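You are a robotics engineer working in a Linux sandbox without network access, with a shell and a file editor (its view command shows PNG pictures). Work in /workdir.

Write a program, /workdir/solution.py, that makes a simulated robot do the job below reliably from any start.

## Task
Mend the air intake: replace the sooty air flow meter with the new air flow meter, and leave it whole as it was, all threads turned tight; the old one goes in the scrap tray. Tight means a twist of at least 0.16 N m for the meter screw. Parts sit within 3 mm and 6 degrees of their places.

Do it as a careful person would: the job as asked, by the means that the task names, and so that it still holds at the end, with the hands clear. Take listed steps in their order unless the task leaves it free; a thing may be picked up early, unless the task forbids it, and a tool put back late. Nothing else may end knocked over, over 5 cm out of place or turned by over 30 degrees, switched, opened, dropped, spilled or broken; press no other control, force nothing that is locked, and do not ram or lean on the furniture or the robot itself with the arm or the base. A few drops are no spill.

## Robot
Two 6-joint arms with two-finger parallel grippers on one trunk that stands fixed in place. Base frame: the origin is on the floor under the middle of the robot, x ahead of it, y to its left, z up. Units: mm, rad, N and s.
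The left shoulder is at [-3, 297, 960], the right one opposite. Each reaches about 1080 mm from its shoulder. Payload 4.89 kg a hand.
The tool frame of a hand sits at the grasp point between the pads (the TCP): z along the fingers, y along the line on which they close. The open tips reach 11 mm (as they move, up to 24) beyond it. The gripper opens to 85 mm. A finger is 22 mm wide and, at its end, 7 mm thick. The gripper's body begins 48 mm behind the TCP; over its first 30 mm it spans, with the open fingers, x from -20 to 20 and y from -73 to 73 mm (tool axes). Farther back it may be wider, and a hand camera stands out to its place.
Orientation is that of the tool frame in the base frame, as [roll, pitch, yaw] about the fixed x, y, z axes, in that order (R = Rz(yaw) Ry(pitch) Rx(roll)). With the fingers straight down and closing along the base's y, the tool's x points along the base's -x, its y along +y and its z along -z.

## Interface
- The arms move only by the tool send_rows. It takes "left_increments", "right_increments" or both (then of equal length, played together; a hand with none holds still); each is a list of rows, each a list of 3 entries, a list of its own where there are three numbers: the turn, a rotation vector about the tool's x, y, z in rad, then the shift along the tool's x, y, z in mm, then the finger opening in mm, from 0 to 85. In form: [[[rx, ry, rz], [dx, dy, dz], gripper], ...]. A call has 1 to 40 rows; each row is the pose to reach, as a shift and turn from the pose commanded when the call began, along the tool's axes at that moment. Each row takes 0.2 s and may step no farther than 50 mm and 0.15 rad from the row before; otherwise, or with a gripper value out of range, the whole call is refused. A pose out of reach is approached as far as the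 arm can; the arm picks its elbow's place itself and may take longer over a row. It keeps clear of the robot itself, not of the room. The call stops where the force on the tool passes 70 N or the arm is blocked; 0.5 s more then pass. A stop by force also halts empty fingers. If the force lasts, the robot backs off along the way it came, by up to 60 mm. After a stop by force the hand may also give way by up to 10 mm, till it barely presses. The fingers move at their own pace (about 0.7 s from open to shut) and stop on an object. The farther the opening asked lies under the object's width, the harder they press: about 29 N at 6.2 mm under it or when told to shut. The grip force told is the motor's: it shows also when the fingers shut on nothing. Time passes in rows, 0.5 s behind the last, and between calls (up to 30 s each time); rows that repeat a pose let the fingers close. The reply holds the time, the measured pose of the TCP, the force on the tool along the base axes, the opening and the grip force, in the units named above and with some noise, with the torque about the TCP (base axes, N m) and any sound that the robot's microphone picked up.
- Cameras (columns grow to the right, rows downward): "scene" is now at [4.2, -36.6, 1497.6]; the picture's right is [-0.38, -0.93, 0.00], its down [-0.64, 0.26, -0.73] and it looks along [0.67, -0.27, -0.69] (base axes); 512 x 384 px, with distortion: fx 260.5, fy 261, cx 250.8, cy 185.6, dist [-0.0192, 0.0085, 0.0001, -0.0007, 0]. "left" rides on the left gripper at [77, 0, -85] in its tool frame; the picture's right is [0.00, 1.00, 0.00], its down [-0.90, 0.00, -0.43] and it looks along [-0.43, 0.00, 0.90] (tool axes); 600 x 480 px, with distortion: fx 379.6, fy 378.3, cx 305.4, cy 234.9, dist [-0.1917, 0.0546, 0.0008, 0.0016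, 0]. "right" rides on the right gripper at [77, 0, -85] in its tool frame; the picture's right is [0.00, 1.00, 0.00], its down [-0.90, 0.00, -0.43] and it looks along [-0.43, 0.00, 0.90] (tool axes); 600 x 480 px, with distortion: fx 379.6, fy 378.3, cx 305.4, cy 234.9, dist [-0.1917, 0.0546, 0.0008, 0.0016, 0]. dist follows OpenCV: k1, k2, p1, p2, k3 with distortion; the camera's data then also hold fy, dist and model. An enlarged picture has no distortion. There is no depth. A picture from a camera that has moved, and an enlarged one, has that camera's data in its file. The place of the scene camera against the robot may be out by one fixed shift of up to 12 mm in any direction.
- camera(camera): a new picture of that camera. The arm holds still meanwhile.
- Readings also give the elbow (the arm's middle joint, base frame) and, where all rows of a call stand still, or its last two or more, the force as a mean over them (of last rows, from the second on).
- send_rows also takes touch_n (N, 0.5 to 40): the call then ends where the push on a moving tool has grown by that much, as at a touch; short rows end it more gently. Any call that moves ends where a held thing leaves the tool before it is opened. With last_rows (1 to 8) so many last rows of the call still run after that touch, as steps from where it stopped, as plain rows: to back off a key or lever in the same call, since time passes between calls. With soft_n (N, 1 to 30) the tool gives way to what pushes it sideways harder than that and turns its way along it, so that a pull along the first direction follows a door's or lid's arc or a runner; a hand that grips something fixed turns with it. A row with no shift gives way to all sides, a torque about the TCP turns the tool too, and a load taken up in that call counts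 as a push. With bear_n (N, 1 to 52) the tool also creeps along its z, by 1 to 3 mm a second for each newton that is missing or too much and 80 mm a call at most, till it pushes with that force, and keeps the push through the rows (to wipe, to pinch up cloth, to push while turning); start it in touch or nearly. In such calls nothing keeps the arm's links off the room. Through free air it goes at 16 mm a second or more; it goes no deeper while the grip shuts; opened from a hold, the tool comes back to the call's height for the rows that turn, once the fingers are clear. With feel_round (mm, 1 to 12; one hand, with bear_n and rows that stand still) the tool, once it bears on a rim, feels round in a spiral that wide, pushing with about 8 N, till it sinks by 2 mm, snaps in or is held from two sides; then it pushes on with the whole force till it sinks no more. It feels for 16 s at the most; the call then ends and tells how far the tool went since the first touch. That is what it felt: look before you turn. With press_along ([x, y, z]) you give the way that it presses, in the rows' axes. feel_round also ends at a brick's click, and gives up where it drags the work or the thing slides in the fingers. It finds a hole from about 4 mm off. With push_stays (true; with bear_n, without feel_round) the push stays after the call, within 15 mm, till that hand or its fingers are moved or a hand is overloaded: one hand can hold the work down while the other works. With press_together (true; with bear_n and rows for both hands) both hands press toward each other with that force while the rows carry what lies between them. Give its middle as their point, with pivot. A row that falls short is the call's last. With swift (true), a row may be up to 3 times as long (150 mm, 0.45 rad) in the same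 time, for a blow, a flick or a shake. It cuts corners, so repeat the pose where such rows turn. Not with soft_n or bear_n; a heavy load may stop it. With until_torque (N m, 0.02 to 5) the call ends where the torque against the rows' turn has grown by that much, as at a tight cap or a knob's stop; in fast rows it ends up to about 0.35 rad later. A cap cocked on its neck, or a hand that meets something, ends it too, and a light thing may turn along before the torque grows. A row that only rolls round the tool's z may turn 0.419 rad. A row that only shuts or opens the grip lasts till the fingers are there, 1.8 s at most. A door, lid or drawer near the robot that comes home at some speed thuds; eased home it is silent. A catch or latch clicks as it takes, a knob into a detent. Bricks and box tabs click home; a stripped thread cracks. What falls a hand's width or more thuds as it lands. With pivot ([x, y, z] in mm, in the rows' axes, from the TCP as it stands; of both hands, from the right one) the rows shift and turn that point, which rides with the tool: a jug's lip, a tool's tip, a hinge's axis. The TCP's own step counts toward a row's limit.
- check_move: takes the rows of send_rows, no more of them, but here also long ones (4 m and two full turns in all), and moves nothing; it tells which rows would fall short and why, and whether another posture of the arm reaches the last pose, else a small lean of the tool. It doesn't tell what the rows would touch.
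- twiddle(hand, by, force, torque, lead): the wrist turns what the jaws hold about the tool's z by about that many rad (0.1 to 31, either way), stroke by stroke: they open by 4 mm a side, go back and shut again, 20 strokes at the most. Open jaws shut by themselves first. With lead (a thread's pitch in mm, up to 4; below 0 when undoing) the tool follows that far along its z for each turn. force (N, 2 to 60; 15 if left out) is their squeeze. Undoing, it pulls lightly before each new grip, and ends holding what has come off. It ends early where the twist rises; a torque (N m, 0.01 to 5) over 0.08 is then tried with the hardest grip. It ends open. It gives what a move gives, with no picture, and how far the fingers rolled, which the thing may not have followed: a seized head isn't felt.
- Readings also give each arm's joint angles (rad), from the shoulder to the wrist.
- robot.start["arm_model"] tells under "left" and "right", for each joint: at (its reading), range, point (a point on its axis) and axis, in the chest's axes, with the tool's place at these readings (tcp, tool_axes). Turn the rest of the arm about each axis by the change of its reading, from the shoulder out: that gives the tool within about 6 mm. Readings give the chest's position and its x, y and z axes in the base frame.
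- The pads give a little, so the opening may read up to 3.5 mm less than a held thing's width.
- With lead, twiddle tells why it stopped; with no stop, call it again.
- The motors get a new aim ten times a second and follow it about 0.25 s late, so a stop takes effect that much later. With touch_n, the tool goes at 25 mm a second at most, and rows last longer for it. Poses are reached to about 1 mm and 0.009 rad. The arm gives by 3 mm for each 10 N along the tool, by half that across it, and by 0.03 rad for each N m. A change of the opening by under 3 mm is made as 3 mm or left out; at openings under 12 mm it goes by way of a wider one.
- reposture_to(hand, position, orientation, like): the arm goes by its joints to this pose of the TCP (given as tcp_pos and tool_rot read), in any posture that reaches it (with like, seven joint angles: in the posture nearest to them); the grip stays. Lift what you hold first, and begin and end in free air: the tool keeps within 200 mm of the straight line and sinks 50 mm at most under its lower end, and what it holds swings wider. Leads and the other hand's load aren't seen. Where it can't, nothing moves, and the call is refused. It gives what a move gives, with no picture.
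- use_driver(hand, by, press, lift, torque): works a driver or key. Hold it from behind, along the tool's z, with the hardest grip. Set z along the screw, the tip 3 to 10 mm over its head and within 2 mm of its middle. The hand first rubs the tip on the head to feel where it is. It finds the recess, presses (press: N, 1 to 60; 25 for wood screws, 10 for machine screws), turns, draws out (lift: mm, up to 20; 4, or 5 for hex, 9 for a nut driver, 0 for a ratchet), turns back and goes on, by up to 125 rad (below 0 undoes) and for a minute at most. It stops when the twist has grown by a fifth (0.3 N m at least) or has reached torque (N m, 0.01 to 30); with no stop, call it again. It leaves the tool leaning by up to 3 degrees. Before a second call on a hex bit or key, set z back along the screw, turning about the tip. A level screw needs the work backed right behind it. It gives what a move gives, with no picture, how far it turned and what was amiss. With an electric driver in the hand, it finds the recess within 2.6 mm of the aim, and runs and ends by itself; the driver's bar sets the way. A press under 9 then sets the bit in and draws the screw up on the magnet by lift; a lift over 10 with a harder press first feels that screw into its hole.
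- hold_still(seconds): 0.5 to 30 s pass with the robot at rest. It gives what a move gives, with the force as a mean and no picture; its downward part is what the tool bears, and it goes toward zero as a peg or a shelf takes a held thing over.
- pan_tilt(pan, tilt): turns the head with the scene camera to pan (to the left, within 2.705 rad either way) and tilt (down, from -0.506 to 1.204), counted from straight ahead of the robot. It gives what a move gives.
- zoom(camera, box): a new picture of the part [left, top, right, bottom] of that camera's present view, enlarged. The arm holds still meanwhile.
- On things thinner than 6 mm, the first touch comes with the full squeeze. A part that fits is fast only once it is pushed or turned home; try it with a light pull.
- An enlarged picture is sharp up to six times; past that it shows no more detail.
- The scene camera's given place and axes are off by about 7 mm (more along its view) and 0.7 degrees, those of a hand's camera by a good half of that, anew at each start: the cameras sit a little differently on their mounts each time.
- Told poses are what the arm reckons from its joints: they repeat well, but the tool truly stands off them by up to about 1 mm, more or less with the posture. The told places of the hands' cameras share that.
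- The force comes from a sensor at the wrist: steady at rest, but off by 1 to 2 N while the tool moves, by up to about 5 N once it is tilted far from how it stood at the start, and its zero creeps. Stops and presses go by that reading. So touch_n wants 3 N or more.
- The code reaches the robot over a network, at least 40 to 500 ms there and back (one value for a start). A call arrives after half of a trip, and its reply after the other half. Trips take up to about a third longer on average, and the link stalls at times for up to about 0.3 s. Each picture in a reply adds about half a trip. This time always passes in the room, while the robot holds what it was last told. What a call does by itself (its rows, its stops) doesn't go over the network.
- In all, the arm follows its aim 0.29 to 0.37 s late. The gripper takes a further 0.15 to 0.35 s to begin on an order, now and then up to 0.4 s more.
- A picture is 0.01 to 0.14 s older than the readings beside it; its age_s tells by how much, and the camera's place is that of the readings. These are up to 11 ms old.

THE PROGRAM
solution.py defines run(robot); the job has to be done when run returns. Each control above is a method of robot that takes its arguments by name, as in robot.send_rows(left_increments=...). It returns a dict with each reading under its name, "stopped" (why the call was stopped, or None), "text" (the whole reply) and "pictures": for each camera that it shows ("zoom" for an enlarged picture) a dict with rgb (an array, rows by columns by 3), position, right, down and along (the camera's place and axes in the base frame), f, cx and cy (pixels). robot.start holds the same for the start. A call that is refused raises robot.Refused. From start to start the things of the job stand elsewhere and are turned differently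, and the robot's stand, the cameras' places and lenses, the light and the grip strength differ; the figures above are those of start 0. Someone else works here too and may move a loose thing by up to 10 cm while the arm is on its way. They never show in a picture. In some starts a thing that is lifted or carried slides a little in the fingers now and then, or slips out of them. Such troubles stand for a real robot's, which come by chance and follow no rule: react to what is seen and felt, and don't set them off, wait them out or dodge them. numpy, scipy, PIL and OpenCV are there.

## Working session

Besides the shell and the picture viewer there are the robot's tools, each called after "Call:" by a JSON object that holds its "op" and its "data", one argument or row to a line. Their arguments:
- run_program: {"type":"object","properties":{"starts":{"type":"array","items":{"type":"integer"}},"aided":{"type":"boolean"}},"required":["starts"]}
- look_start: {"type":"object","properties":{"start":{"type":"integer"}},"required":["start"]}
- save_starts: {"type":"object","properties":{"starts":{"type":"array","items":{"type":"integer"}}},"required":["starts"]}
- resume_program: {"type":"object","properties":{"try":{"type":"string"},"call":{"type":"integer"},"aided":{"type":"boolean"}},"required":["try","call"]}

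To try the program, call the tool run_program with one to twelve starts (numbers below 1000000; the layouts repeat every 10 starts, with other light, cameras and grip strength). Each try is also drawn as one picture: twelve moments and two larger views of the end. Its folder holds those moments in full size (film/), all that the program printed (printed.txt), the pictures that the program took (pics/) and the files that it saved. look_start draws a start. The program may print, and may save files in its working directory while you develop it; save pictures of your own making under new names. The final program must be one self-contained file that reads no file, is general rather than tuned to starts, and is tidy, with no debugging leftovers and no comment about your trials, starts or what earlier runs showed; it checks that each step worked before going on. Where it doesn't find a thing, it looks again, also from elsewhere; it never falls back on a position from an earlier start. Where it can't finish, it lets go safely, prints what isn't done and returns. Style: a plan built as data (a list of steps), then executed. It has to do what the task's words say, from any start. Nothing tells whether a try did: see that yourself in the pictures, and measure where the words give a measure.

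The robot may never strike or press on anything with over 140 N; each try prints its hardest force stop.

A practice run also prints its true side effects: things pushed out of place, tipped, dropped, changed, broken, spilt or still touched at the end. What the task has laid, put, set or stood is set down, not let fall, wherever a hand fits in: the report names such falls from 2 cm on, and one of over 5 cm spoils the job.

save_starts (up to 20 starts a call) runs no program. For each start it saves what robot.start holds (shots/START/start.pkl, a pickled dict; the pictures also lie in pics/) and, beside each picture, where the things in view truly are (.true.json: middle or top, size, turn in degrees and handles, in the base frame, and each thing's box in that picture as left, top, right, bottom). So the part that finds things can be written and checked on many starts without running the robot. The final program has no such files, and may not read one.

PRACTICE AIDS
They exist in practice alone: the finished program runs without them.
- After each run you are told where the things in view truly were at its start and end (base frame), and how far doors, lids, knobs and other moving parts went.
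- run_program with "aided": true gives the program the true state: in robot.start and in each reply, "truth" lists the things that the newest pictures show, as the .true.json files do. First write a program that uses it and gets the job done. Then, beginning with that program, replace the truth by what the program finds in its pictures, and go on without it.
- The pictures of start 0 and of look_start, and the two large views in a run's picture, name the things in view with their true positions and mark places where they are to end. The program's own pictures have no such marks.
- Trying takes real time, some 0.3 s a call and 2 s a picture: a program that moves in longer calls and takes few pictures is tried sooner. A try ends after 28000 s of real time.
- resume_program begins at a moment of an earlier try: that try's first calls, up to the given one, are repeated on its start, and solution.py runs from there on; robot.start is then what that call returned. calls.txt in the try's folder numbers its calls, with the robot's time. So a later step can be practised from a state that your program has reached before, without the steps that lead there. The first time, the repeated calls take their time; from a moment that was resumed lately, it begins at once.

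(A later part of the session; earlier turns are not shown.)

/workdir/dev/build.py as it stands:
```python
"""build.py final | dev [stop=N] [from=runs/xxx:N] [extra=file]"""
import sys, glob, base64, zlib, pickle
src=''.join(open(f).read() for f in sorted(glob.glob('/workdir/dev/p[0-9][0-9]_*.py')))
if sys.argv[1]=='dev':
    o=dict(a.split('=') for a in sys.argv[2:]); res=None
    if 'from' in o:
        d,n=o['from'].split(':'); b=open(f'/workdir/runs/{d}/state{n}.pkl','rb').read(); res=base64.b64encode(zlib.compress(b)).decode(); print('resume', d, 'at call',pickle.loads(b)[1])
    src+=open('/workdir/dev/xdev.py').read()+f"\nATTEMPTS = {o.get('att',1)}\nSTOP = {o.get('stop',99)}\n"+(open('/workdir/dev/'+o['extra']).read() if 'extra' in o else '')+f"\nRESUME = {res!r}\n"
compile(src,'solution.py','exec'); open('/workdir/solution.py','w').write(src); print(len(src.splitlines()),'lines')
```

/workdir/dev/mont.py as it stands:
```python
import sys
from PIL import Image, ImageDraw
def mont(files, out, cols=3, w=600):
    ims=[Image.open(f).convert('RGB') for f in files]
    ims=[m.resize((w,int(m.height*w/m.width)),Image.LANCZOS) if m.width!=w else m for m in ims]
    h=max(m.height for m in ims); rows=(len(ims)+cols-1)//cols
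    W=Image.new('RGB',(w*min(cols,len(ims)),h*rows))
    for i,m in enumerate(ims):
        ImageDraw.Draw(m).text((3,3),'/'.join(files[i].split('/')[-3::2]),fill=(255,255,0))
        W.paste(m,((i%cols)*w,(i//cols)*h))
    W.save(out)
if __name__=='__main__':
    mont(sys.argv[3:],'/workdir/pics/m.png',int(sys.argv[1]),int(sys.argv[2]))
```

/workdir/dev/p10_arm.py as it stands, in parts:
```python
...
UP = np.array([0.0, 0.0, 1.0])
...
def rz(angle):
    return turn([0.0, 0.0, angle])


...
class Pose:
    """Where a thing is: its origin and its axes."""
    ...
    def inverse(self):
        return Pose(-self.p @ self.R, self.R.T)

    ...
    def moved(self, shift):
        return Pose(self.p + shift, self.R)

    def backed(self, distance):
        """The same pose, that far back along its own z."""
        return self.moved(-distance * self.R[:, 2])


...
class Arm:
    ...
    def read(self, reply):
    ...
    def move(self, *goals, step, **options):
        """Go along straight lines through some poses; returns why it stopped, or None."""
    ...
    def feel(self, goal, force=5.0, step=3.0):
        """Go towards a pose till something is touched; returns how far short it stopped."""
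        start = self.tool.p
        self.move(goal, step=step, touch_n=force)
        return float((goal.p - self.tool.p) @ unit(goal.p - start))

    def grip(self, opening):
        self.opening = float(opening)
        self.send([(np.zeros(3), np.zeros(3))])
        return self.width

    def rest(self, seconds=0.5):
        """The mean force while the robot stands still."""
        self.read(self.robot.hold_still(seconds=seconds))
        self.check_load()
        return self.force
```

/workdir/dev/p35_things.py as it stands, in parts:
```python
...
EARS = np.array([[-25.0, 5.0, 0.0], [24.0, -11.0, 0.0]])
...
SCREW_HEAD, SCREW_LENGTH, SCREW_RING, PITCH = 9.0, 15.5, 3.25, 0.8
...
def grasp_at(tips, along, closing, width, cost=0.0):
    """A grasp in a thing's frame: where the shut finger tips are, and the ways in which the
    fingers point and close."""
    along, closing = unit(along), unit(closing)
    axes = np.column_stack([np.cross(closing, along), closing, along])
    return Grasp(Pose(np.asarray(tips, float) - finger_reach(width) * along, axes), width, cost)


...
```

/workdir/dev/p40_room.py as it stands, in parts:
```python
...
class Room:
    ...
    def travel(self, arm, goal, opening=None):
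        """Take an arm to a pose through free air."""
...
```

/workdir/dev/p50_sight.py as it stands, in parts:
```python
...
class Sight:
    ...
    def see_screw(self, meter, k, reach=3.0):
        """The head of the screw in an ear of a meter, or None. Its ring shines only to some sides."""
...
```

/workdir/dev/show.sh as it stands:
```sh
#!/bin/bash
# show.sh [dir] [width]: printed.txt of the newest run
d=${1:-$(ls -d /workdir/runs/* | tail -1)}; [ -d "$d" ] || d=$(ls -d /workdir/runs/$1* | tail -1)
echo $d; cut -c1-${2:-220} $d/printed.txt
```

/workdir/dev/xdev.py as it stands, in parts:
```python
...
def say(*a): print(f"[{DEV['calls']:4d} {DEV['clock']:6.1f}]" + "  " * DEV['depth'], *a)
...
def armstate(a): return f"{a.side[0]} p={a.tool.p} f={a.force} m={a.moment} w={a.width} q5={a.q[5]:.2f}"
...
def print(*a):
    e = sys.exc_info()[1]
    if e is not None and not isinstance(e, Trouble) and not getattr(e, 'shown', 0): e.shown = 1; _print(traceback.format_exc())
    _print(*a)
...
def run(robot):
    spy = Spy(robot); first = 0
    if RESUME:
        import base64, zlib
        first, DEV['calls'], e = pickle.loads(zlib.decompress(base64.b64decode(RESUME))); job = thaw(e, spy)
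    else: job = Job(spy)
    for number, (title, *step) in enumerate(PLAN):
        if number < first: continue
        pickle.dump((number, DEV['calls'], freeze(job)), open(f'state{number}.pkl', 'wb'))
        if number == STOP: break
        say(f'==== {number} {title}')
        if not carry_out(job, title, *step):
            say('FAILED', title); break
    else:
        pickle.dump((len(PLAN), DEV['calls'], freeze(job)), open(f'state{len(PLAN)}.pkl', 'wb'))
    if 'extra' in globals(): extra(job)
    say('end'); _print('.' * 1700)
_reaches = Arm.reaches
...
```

View /workdir/pics/m.png

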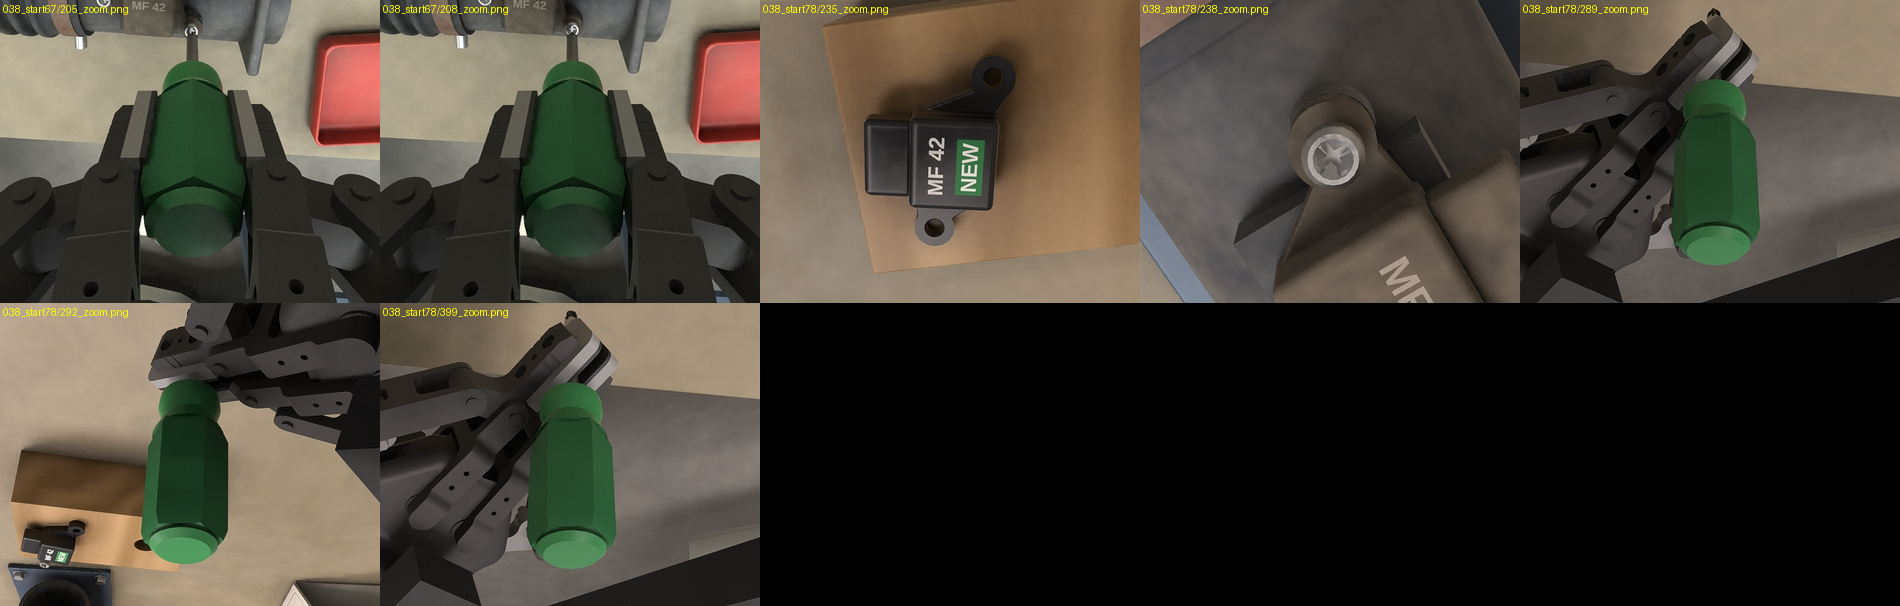

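```bash
cd /workdir/runs; cat > /workdir/dev/pic_at.py <<'E'
"""pic_at.py run lo hi ... : picture files taken between these call numbers"""
import sys,glob,re
run=sys.argv[1]; r=list(map(int,sys.argv[2:]))
calls=[(int(l.split()[0]),l.split()[3]) for l in open(f'/workdir/runs/{run}/calls.txt') if l.split()[0].isdigit()]
shots=[n for n,name in calls if name in('zoom','camera')]
files=[f for f in sorted(glob.glob(f'/workdir/runs/{run}/pics/*.png'),key=lambda f:int(f.split('/')[-1].split('_')[0])) if '/000_' not in f]
if len(shots)!=len(files): print('mismatch',len(shots),len(files),file=sys.stderr)
print(' '.join(f for n,f in zip(shots,files) if any(a<=n<=b for a,b in zip(r[::2],r[1::2]))))
E
python3 /workdir/dev/mont.py 6 320 $(python3 /workdir/dev/pic_at.py 038_start67 201 210 451 459 599 607) $(python3 /workdir/dev/pic_at.py 038_start78 233 238 287 292 337 342 395 400)
```

```text
(no output)
```

View /workdir/pics/m.png

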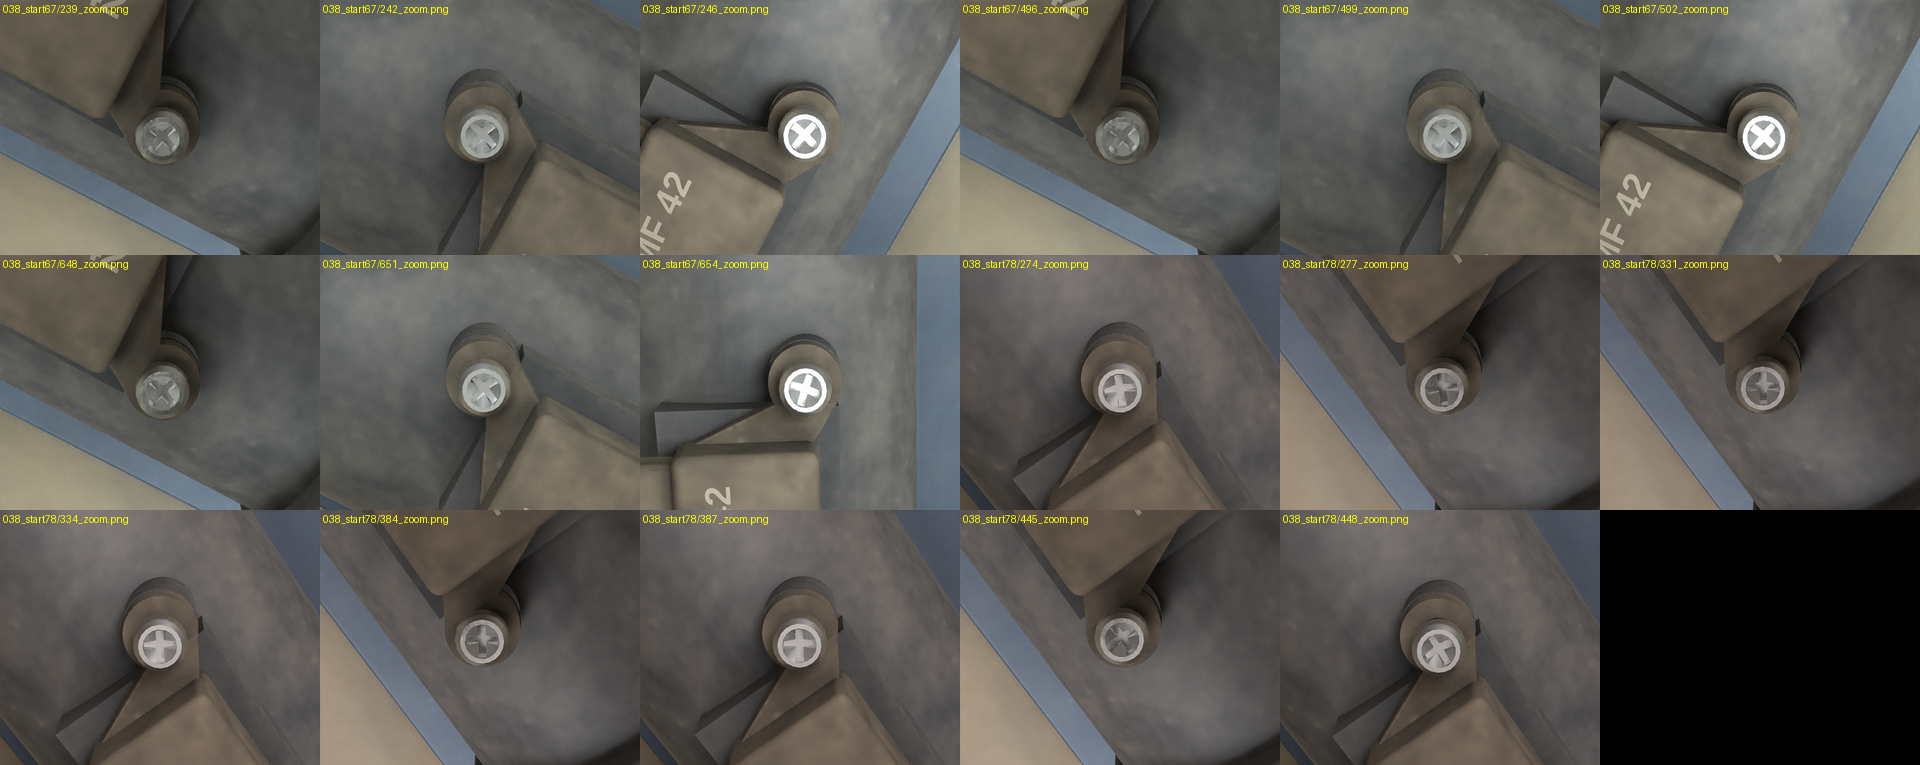

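```bash
cd /workdir/dev; cat > x6.py <<'E'
def extra(job):
    arm=job.right; k=1
    head = job.sight.see_screw(job.room["intake"], k)
    outward=math.copysign(1.0, EARS[k][0])
    grasp = grasp_at([3.5 * outward, 0, -7.3], -UP, [0, -outward, 0], SCREW_HEAD)
    tool = Pose(head, job.room["intake"].R) @ grasp.tool
    job.room.travel(arm, tool.backed(25.0), 20.0)
    arm.feel(tool,5.0,2.0); arm.grip(0.0)
    base=arm.aim
    for dz in (1,2,3,4.5,6,0):
        arm.move(base.moved(dz*UP),step=1.0); arm.rest(0.5); say('pull',dz,armstate(arm))
        if arm.tool.p[2]-base.p[2]>4.5: say('CAME'); return
    h=Pose(head)
    for a in (0.1,0.2,0.4,0.6,0.3,0,-0.1,-0.2,-0.4,-0.6,0):
        arm.move(Pose(head,rz(a))@h.inverse()@base,step=1.0); arm.rest(0.5); say('twist ccw',a,armstate(arm))
        if a in (0.6,-0.6):
            b=arm.aim
            for dz in (2,4,6,0):
                arm.move(b.moved(dz*UP),step=1.0); arm.rest(0.5); say('   pull',dz,armstate(arm))
                if arm.tool.p[2]-base.p[2]>4.5: say('CAME'); return
E
python3 build.py dev from=038_start78:10 stop=10 extra=x6.py
```

```text
resume 038_start78 at call 225
2400 lines
```

Call:
{"op": "resume_program", "data": {
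  "try": "038_start78",
  "call": 225
}}

```text
start 78: the program ran to its end; ended at 505 s after 20 calls; force stops 0; side effects: meter driver is still touched; meter screw is still touched; picture: runs/039_start78/film.png
truly, at the start (base frame, mm): new air flow meter middle [627.0, 10.0, 776.0], turned 152.0 degrees; meter screw middle [799.0, -248.0, 837.0], turned -45.0 degrees; meter screw middle [822.0, -294.0, 837.0], turned -45.0 degrees; sooty air flow meter middle [816.0, -265.0, 822.0], turned -45.0 degrees; scrap tray top [1005.0, -469.0, 744.0], turned -43.0 degrees; meter stand middle [655.0, -33.0, 765.0], turned -50.0 degrees
truly, at the end (base frame, mm): new air flow meter middle [624.0, -60.0, 777.0], turned 120.0 degrees; meter screw middle [822.0, -294.0, 849.0], turned 109.0 degrees; sooty air flow meter middle [816.0, -265.0, 822.0], turned -45.0 degrees; scrap tray top [1005.0, -469.0, 744.0], turned -43.0 degrees; green screwdriver middle [525.0, 165.0, 869.0], turned 60.0 degrees; tool stand middle [995.0, -264.0, 770.0], turned -40.0 degrees; meter stand middle [655.0, -33.0, 765.0], turned -50.0 degrees; scrap tray middle [1005.0, -469.0, 752.0], turned -43.0 degrees; leaflet middle [1123.0, -62.0, 873.0], turned -43.0 degrees
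y-45.0 t180.0), 5.00, 2.00] -> -0.33 r p=[ 825.  -296.2  867.7] f=[-0.3 -0.1  0.2] m=[ 0.04 -0.05 -0.01] w=19.6 q5=-2.37 
[ 235  489.8] grip [0.00] -> 8.70 r p=[ 825.1 -296.   867.6] f=[-0.5  0.5  0.6] m=[ 0.1  -0.05  0.  ] w=8.7 q5=-2.37 
[ 237  493.2] pull 1 r p=[ 825.1 -295.7  869.3] f=[-0.4  0.   0.3] m=[ 0.03 -0.06 -0.01] w=8.7 q5=-2.37
[ 239  496.5] pull 2 r p=[ 825.2 -295.7  869.4] f=[-0.3 -0.5 -0.1] m=[ 0.11 -0.05  0.  ] w=8.7 q5=-2.37
[ 241  499.1] pull 3 r p=[ 825.  -296.8  870.5] f=[ 0.1 -0.4 -0.2] m=[ 0.08  0.01 -0.02] w=8.7 q5=-2.37
[ 243  501.8] pull 4.5 r p=[ 825.  -296.1  872.2] f=[ 0.  -0.3  0.2] m=[ 0.09 -0.02 -0.01] w=8.7 q5=-2.37
[ 245  504.4] pull 6 r p=[ 825.4 -296.   873.9] f=[ 0.1 -0.5 -0.4] m=[ 0.09  0.   -0.01] w=8.7 q5=-2.37
[ 245  504.4] CAME
[ 245  504.4] end
.................................................................................................................................................................................................................................................................................................................................................................................................................................................................................................................................................................................................................................................................................................................................................................................................................................................................................................................................................................................................................................................................................................................................................................................................................................................................................................................................................................................................................................................................................................................................................................................................................................................................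...................................................................................................
```

```bash
cd /workdir/dev; cat > x6.py <<'E'
def extra(job):
    arm=job.right; k=1
    arm.read(arm.robot.start); arm.aim=arm.tool; arm.opening=0.0
    say(armstate(arm))
    head=np.array([ 822.23,-294.,850.8 ])
    base=arm.aim
    def pull(b,steps):
        for dz in steps:
            arm.move(b.moved(dz*UP),step=1.0); arm.rest(0.5); say('   pull',dz,armstate(arm))
            if arm.tool.p[2]-base.p[2]>4.5: say('CAME'); return True
    if pull(base,(1,2,3,4.5,6)): return
    h=Pose(head)
    for a in (0.05,0.1,0.15,0,-0.1,0):
        b=Pose(head,rz(a))@h.inverse()@base
        say('twist',a)
        if pull(b,(6,)): return
    for d in ([0.7,0,0],[-0.7,0,0],[0,0.7,0],[0,-0.7,0],[0,1.4,0],[0,-1.4,0]):
        say('shift',d)
        if pull(base@Pose(d),(6,)): return
    pull(base,(8,10,12,15))
E
python3 build.py dev from=038_start78:10 stop=10 extra=x6.py; sed -i "s/_print('.' \* 1700)/_print('.' * int(globals().get('PAD', 1700)))/" xdev.py; echo "PAD=0" >> x6.py; python3 build.py dev from=038_start78:10 stop=10 extra=x6.py
```

```text
resume 038_start78 at call 225
2400 lines
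resume 038_start78 at call 225
2401 lines
```

Call:
{"op": "resume_program", "data": {
  "try": "038_start78",
  "call": 242
}}

```text
start 78: the program ran to its end; ended at 518 s after 10 calls; force stops 0; side effects: meter driver is still touched; meter screw is still touched; picture: runs/040_start78/film.png
truly, at the start (base frame, mm): new air flow meter middle [627.0, 10.0, 776.0], turned 152.0 degrees; meter screw middle [799.0, -248.0, 837.0], turned -45.0 degrees; meter screw middle [822.0, -294.0, 837.0], turned -45.0 degrees; sooty air flow meter middle [816.0, -265.0, 822.0], turned -45.0 degrees; scrap tray top [1005.0, -469.0, 744.0], turned -43.0 degrees; meter stand middle [655.0, -33.0, 765.0], turned -50.0 degrees
truly, at the end (base frame, mm): new air flow meter middle [624.0, -60.0, 777.0], turned 120.0 degrees; meter screw middle [822.0, -294.0, 848.0], turned 110.0 degrees; sooty air flow meter middle [816.0, -265.0, 822.0], turned -45.0 degrees; scrap tray top [1005.0, -469.0, 744.0], turned -43.0 degrees; green screwdriver middle [525.0, 165.0, 869.0], turned 60.0 degrees; tool stand middle [995.0, -264.0, 770.0], turned -40.0 degrees; meter stand middle [655.0, -33.0, 765.0], turned -50.0 degrees; scrap tray middle [1005.0, -469.0, 752.0], turned -43.0 degrees; leaflet middle [1123.0, -62.0, 873.0], turned -43.0 degrees
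[ 225  505.3] r p=[ 825.2 -296.1  867.1] f=[2.4 2.  0.3] m=[ 0.07 -0.09 -0.03] w=8.7 q5=-2.37
[ 227  507.8]    pull 1 r p=[ 825.2 -296.1  867.1] f=[2.3 2.  0.3] m=[ 0.06 -0.1  -0.02] w=8.7 q5=-2.37
[ 229  510.4]    pull 2 r p=[ 824.4 -296.5  869.3] f=[ 0.  -0.3  0. ] m=[ 0.1  -0.02 -0.01] w=8.7 q5=-2.37
[ 231  512.9]    pull 3 r p=[ 824.5 -296.7  870.2] f=[ 0.3 -0.3  0.1] m=[ 0.08  0.03 -0.01] w=8.7 q5=-2.37
[ 233  515.6]    pull 4.5 r p=[ 824.5 -296.6  871.1] f=[ 0.4 -0.3  0.5] m=[ 0.09  0.06 -0.01] w=8.7 q5=-2.37
[ 235  518.2]    pull 6 r p=[ 825.5 -296.6  873.1] f=[ 0.  -0.3  0.1] m=[ 0.08  0.   -0.03] w=8.7 q5=-2.37
[ 235  518.2] CAME
[ 235  518.2] end
```

```bash
cd /workdir/dev; ./show.sh 038_start77 200 | grep -v "check_move\|let_go\|stop:" | sed -n '/==== 3/,/==== 4/p' | cut -c1-190; ./show.sh 038_start72 200 | grep -v "check_move\|let_go\|stop:\|feel\|grip" | sed -n '/==== 3/,/==== 4/p' | cut -c1-190
```

```text
[  40   46.6] ==== 3 stand the new meter in the meter stand
[  52   57.9]   find_loose [new meter] -> P([ 653.08 -102.45  754.34] y-102.6 t81.6)  cpu 2.5
[  52   57.9]        shares [0.72, 0.41, 0.23, 0.18, 0.4, 0.72]
[  52   57.9] find_near [new meter] -> P([ 653.08 -102.45  754.34] y-102.6 t81.6)  cpu 2.5
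[  52   57.9]      shares [0.72, 0.41, 0.23, 0.18, 0.4, 0.72]
[  52   57.9] choose_grasp  -> G(w28.0 z[ 0.   -0.71 -0.71] y[1. 0. 0.])  
[  55   63.7]   still_there [new meter] -> True  
[  55   63.7]        shares [0.72]
[  56   67.1]   feel [P([624.05 -93.83 771.25] y-7.5 t142.9), 6.00, 5.00] -> -0.06 r p=[623.8 -94.2 771.1] f=[ 0.4 -0.7  1. ] m=[0.03 0.09 0.01] w=41.5 q5=-2.58 
[  57   69.2]   grip [0.00] -> 28.10 r p=[623.7 -94.1 771.4] f=[ 0.3 -0.7  1.1] m=[0.01 0.08 0.  ] w=28.1 q5=-2.58 
[  57   69.2] take [new meter, G(w28.0 z[ 0.   -0.71 -0.71] y[1. 0. 0.])] -> None  
[  58   72.7] feel [P([623.91 -93.97 836.26] y-7.5 t142.9), 15.00, 5.00] -> 0.26 r p=[623.8 -94.6 836. ] f=[ 0.1 -0.8 -0.2] m=[0.02 0.   0.02] w=24.0 q5=-2.58 
[  58   72.7] place_for_load  -> P([690.82 -44.25 790.21] y120.0 t0.0)  
[  61   78.3] still_stands [stand] -> True  
[  62   80.7] feel [P([680.29 -50.33 814.74] y-150.0 t135.0), 5.00, 2.50] -> 55.16 r p=[680.5 -50.3 869.9] f=[ 0.4 -1.   0.5] m=[ 0.12 -0.07  0.04] w=24.0 q5=-0.16 
stand the new meter in the meter stand: the new meter met something on its way down
[  64   85.5]   feel [P([680.5 -50.3 919.9] y-150.2 t134.7), 25.00, 5.00] -> 0.60 r p=[680.5 -50.1 919.3] f=[ 0.5 -0.8 -1.2] m=[0.08 0.   0.03] w=24.0 q5=-0.16 
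[  64   85.5] recover [] -> None  
[  67   87.8] inspect_meter [] -> True  
[  67   87.8] place_for_load  -> P([759.26 -21.88 790.21] y120.0 t0.0)  
[  70   91.0] still_stands [stand] -> True  
[  71   93.7] feel [P([732.97 -36.14 812.16] y-150.0 t124.8), 5.00, 2.50] -> 51.74 r p=[732.7 -36.  863.9] f=[ 0.9 -1.6  0.2] m=[0.09 0.09 0.15] w=24.0 q5=-0.14 
stand the new meter in the meter stand: the new meter met something on its way down
[  73   98.5]   feel [P([732.7 -36.  913.9] y-149.7 t124.6), 25.00, 5.00] -> -0.00 r p=[732.9 -35.8 913.9] f=[ 0.8 -0.6 -1.1] m=[ 0.06 -0.01  0.01] w=24.0 q5=-0.14 
[  73   98.5] recover [] -> None  
[  76  101.4] inspect_meter [] -> False  
[  76  101.4] place_for_load  -> P([759.26 -21.88 790.21] y120.0 t0.0)  
[  79  105.0] still_stands [stand] -> True  
[  80  107.5] feel [P([732.97 -36.14 812.16] y-150.0 t124.8), 5.00, 2.50] -> 53.25 r p=[732.1 -36.6 865.4] f=[ 0.8 -1.1  0.7] m=[0.04 0.1  0.08] w=24.0 q5=-0.14 
stand the new meter in the meter stand: the new meter met something on its way down
[  82  112.3]   feel [P([732.1 -36.6 915.4] y-150.1 t124.7), 25.00, 5.00] -> 0.30 r p=[733.2 -35.5 915.1] f=[ 0.4 -1.5 -1.5] m=[ 0.15 -0.07  0.08] w=24.0 q5=-0.14 
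[  82  112.3] recover [] -> None  
[  85  115.2] inspect_meter [] -> True  
[  85  115.2] place_for_load  -> P([759.26 -21.88 790.21] y120.0 t0.0)  
[  88  118.5] still_stands [stand] -> True  
[  89  124.8] feel [P([724.42 -40.92 814.01] y-150.0 t122.8), 5.00, 2.50] -> 7.69 r p=[724.7 -39.8 821.7] f=[ 1.5 -0.5  1.3] m=[0.09 0.09 0.09] w=24.0 q5=-0.14 
[  90  126.1]   grip [42.10] -> 42.00 r p=[724.6 -39.7 821.7] f=[-0.3 -0.8  0.3] m=[ 0.    0.03 -0.02] w=42.0 q5=-0.13 
[  97  137.2] find_near [new meter] -> P([754.34 -22.95 790.81] y119.8 t0.0)  
[  97  137.2]      shares [0.85]
[  97  137.2] choose_grasp  -> G(w28.0 z[ 0. -0. -1.] y[1. 0. 0.])  cpu 3.0
[ 100  143.7]   still_there [new meter] -> True  
[ 100  143.7]        shares [0.96]
[ 101  146.8]   feel [P([754.33 -22.96 822.32] y-150.2 t180.0), 6.00, 5.00] -> -0.42 r p=[754.4 -22.8 821.9] f=[ 0.3 -0.1  0.4] m=[0.01 0.07 0.01] w=42.0 q5=-0.17 
[ 102  148.1]   grip [0.00] -> 28.10 r p=[754.3 -22.7 821.9] f=[-0.3  0.   0.9] m=[ 0.01 -0.01  0.01] w=28.1 q5=-0.17 
[ 102  148.1] take [new meter, G(w28.0 z[ 0. -0. -1.] y[1. 0. 0.])] -> None  
[ 103  151.7] feel [P([754.33 -22.87 887.13] y-150.2 t179.9), 15.00, 5.00] -> -0.37 r p=[754.  -23.4 887.5] f=[-0.2 -0.6  0.1] m=[ 0.07  0.   -0.01] w=28.1 q5=-0.17 
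[ 103  151.7] place_for_load  -> P([690.82 -44.25 790.21] y120.0 t0.0)  
[ 106  153.3] still_stands [stand] -> False  
[ 109  156.8] find_standing [stand] -> P([721.24 -34.45 740.21] y108.3 t0.0)  
[ 109  156.8] place_for_load  -> P([687.06 -45.74 790.21] y120.0 t0.0)  
[ 112  166.5] feel [P([687.18 -45.67 813.3 ] y-150.0 t180.0), 5.00, 2.50] -> 8.50 r p=[687.5 -46.  821.8] f=[-0.4 -0.2  0.6] m=[ 0.02 -0.07  0.02] w=28.1 q5=-0.17 
[ 113  167.8]   grip [42.10] -> 42.00 r p=[687.5 -46.  821.8] f=[-0.3  0.   0.3] m=[ 0.01 -0.01  0.02] w=42.0 q5=-0.17 
[ 120  178.4] find_near [new meter] -> P([687.52 -46.34 790.21] y119.8 t0.0)  
[ 120  178.4]      shares [0.85, 0.82]
[ 120  178.4] ==== 4 choose where to pass the driver
[  40   54.9] ==== 3 stand the new meter in the meter stand
[  52   68.0]   find_loose [new meter] -> P([903.22  48.54 766.29] y-133.6 t66.3)  cpu 2.8
[  52   68.0]        shares [0.74, 0.54, 0.35, 0.39, 0.4, 0.74]
[  52   68.0] find_near [new meter] -> P([903.22  48.54 766.29] y-133.6 t66.3)  cpu 2.8
[  52   68.0]      shares [0.74, 0.54, 0.35, 0.39, 0.4, 0.74]
[  52   68.0] choose_grasp  -> G(w16.0 z[-0.6  0.8  0. ] y[ 0.8  0.6 -0. ])  
[  55   75.5]   still_there [new meter] -> False  
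[  55   75.5]        shares [0.0]
[  55   75.5] take RAISED the new meter is no longer where it was
stand the new meter in the meter stand: the new meter is no longer where it was
[  57   80.9] recover [] -> None  
[  84  113.6]   find_loose [new meter] -> P([888.7  -15.29 755.86] y52.8 t81.2)  cpu 5.7
[  84  113.6]        shares [0.07, 0.06, 0.08, 0.08, 0.08, 0.08, 0.7, 0.44, 0.44, 0.7, 0.38, 0.38]
[  84  113.6] find_near [new meter] -> P([888.7  -15.29 755.86] y52.8 t81.2)  cpu 6.1
[  84  113.6]      shares [0.07, 0.06, 0.08, 0.08, 0.08, 0.08, 0.7, 0.44, 0.44, 0.7, 0.38, 0.38]
[  84  113.6] choose_grasp  -> G(w28.0 z[ 0. -1. -0.] y[-1.  0.  0.])  
[  87  124.8]   still_there [new meter] -> True  
[  87  124.8]        shares [0.86]
[  89  130.4] take [new meter, G(w28.0 z[ 0. -1. -0.] y[-1.  0.  0.])] -> None  
[  90  134.1] place_for_load  -> None  
[  90  134.1]   place_for_load  -> P([572.29 -37.61 755.85] y-6.4 t81.4)  
[  95  146.4] lay_handier [] -> None  
[ 101  155.8] find_near [new meter] -> P([572.31 -38.03 755.79] y-6.4 t82.0)  
[ 101  155.8]      shares [0.73]
[ 101  155.8] choose_grasp  -> G(w28.0 z[ 0.   -0.71 -0.71] y[1. 0. 0.])  
[ 104  159.2]   still_there [new meter] -> True  
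[ 104  159.2]        shares [0.92]
[ 106  165.1] take [new meter, G(w28.0 z[ 0.   -0.71 -0.71] y[1. 0. 0.])] -> None  
[ 107  168.7] place_for_load  -> P([749.46  -4.06 791.72] y120.0 t0.0)  
[ 110  174.2] still_stands [stand] -> True  
[ 119  194.8] find_near [new meter] -> P([750.34  -4.42 791.72] y119.4 t0.0)  
[ 119  194.8]      shares [0.88, 0.7]
[ 119  194.8] ==== 4 choose where to pass the driver
```

```bash
cd /workdir/dev; python3 mont.py 4 480 $(python3 pic_at.py 038_start77 55 55 61 61 67 67 76 76 85 85 88 88) $(python3 pic_at.py 038_start78 460 460 470 470)
```

```text
(no output)
```

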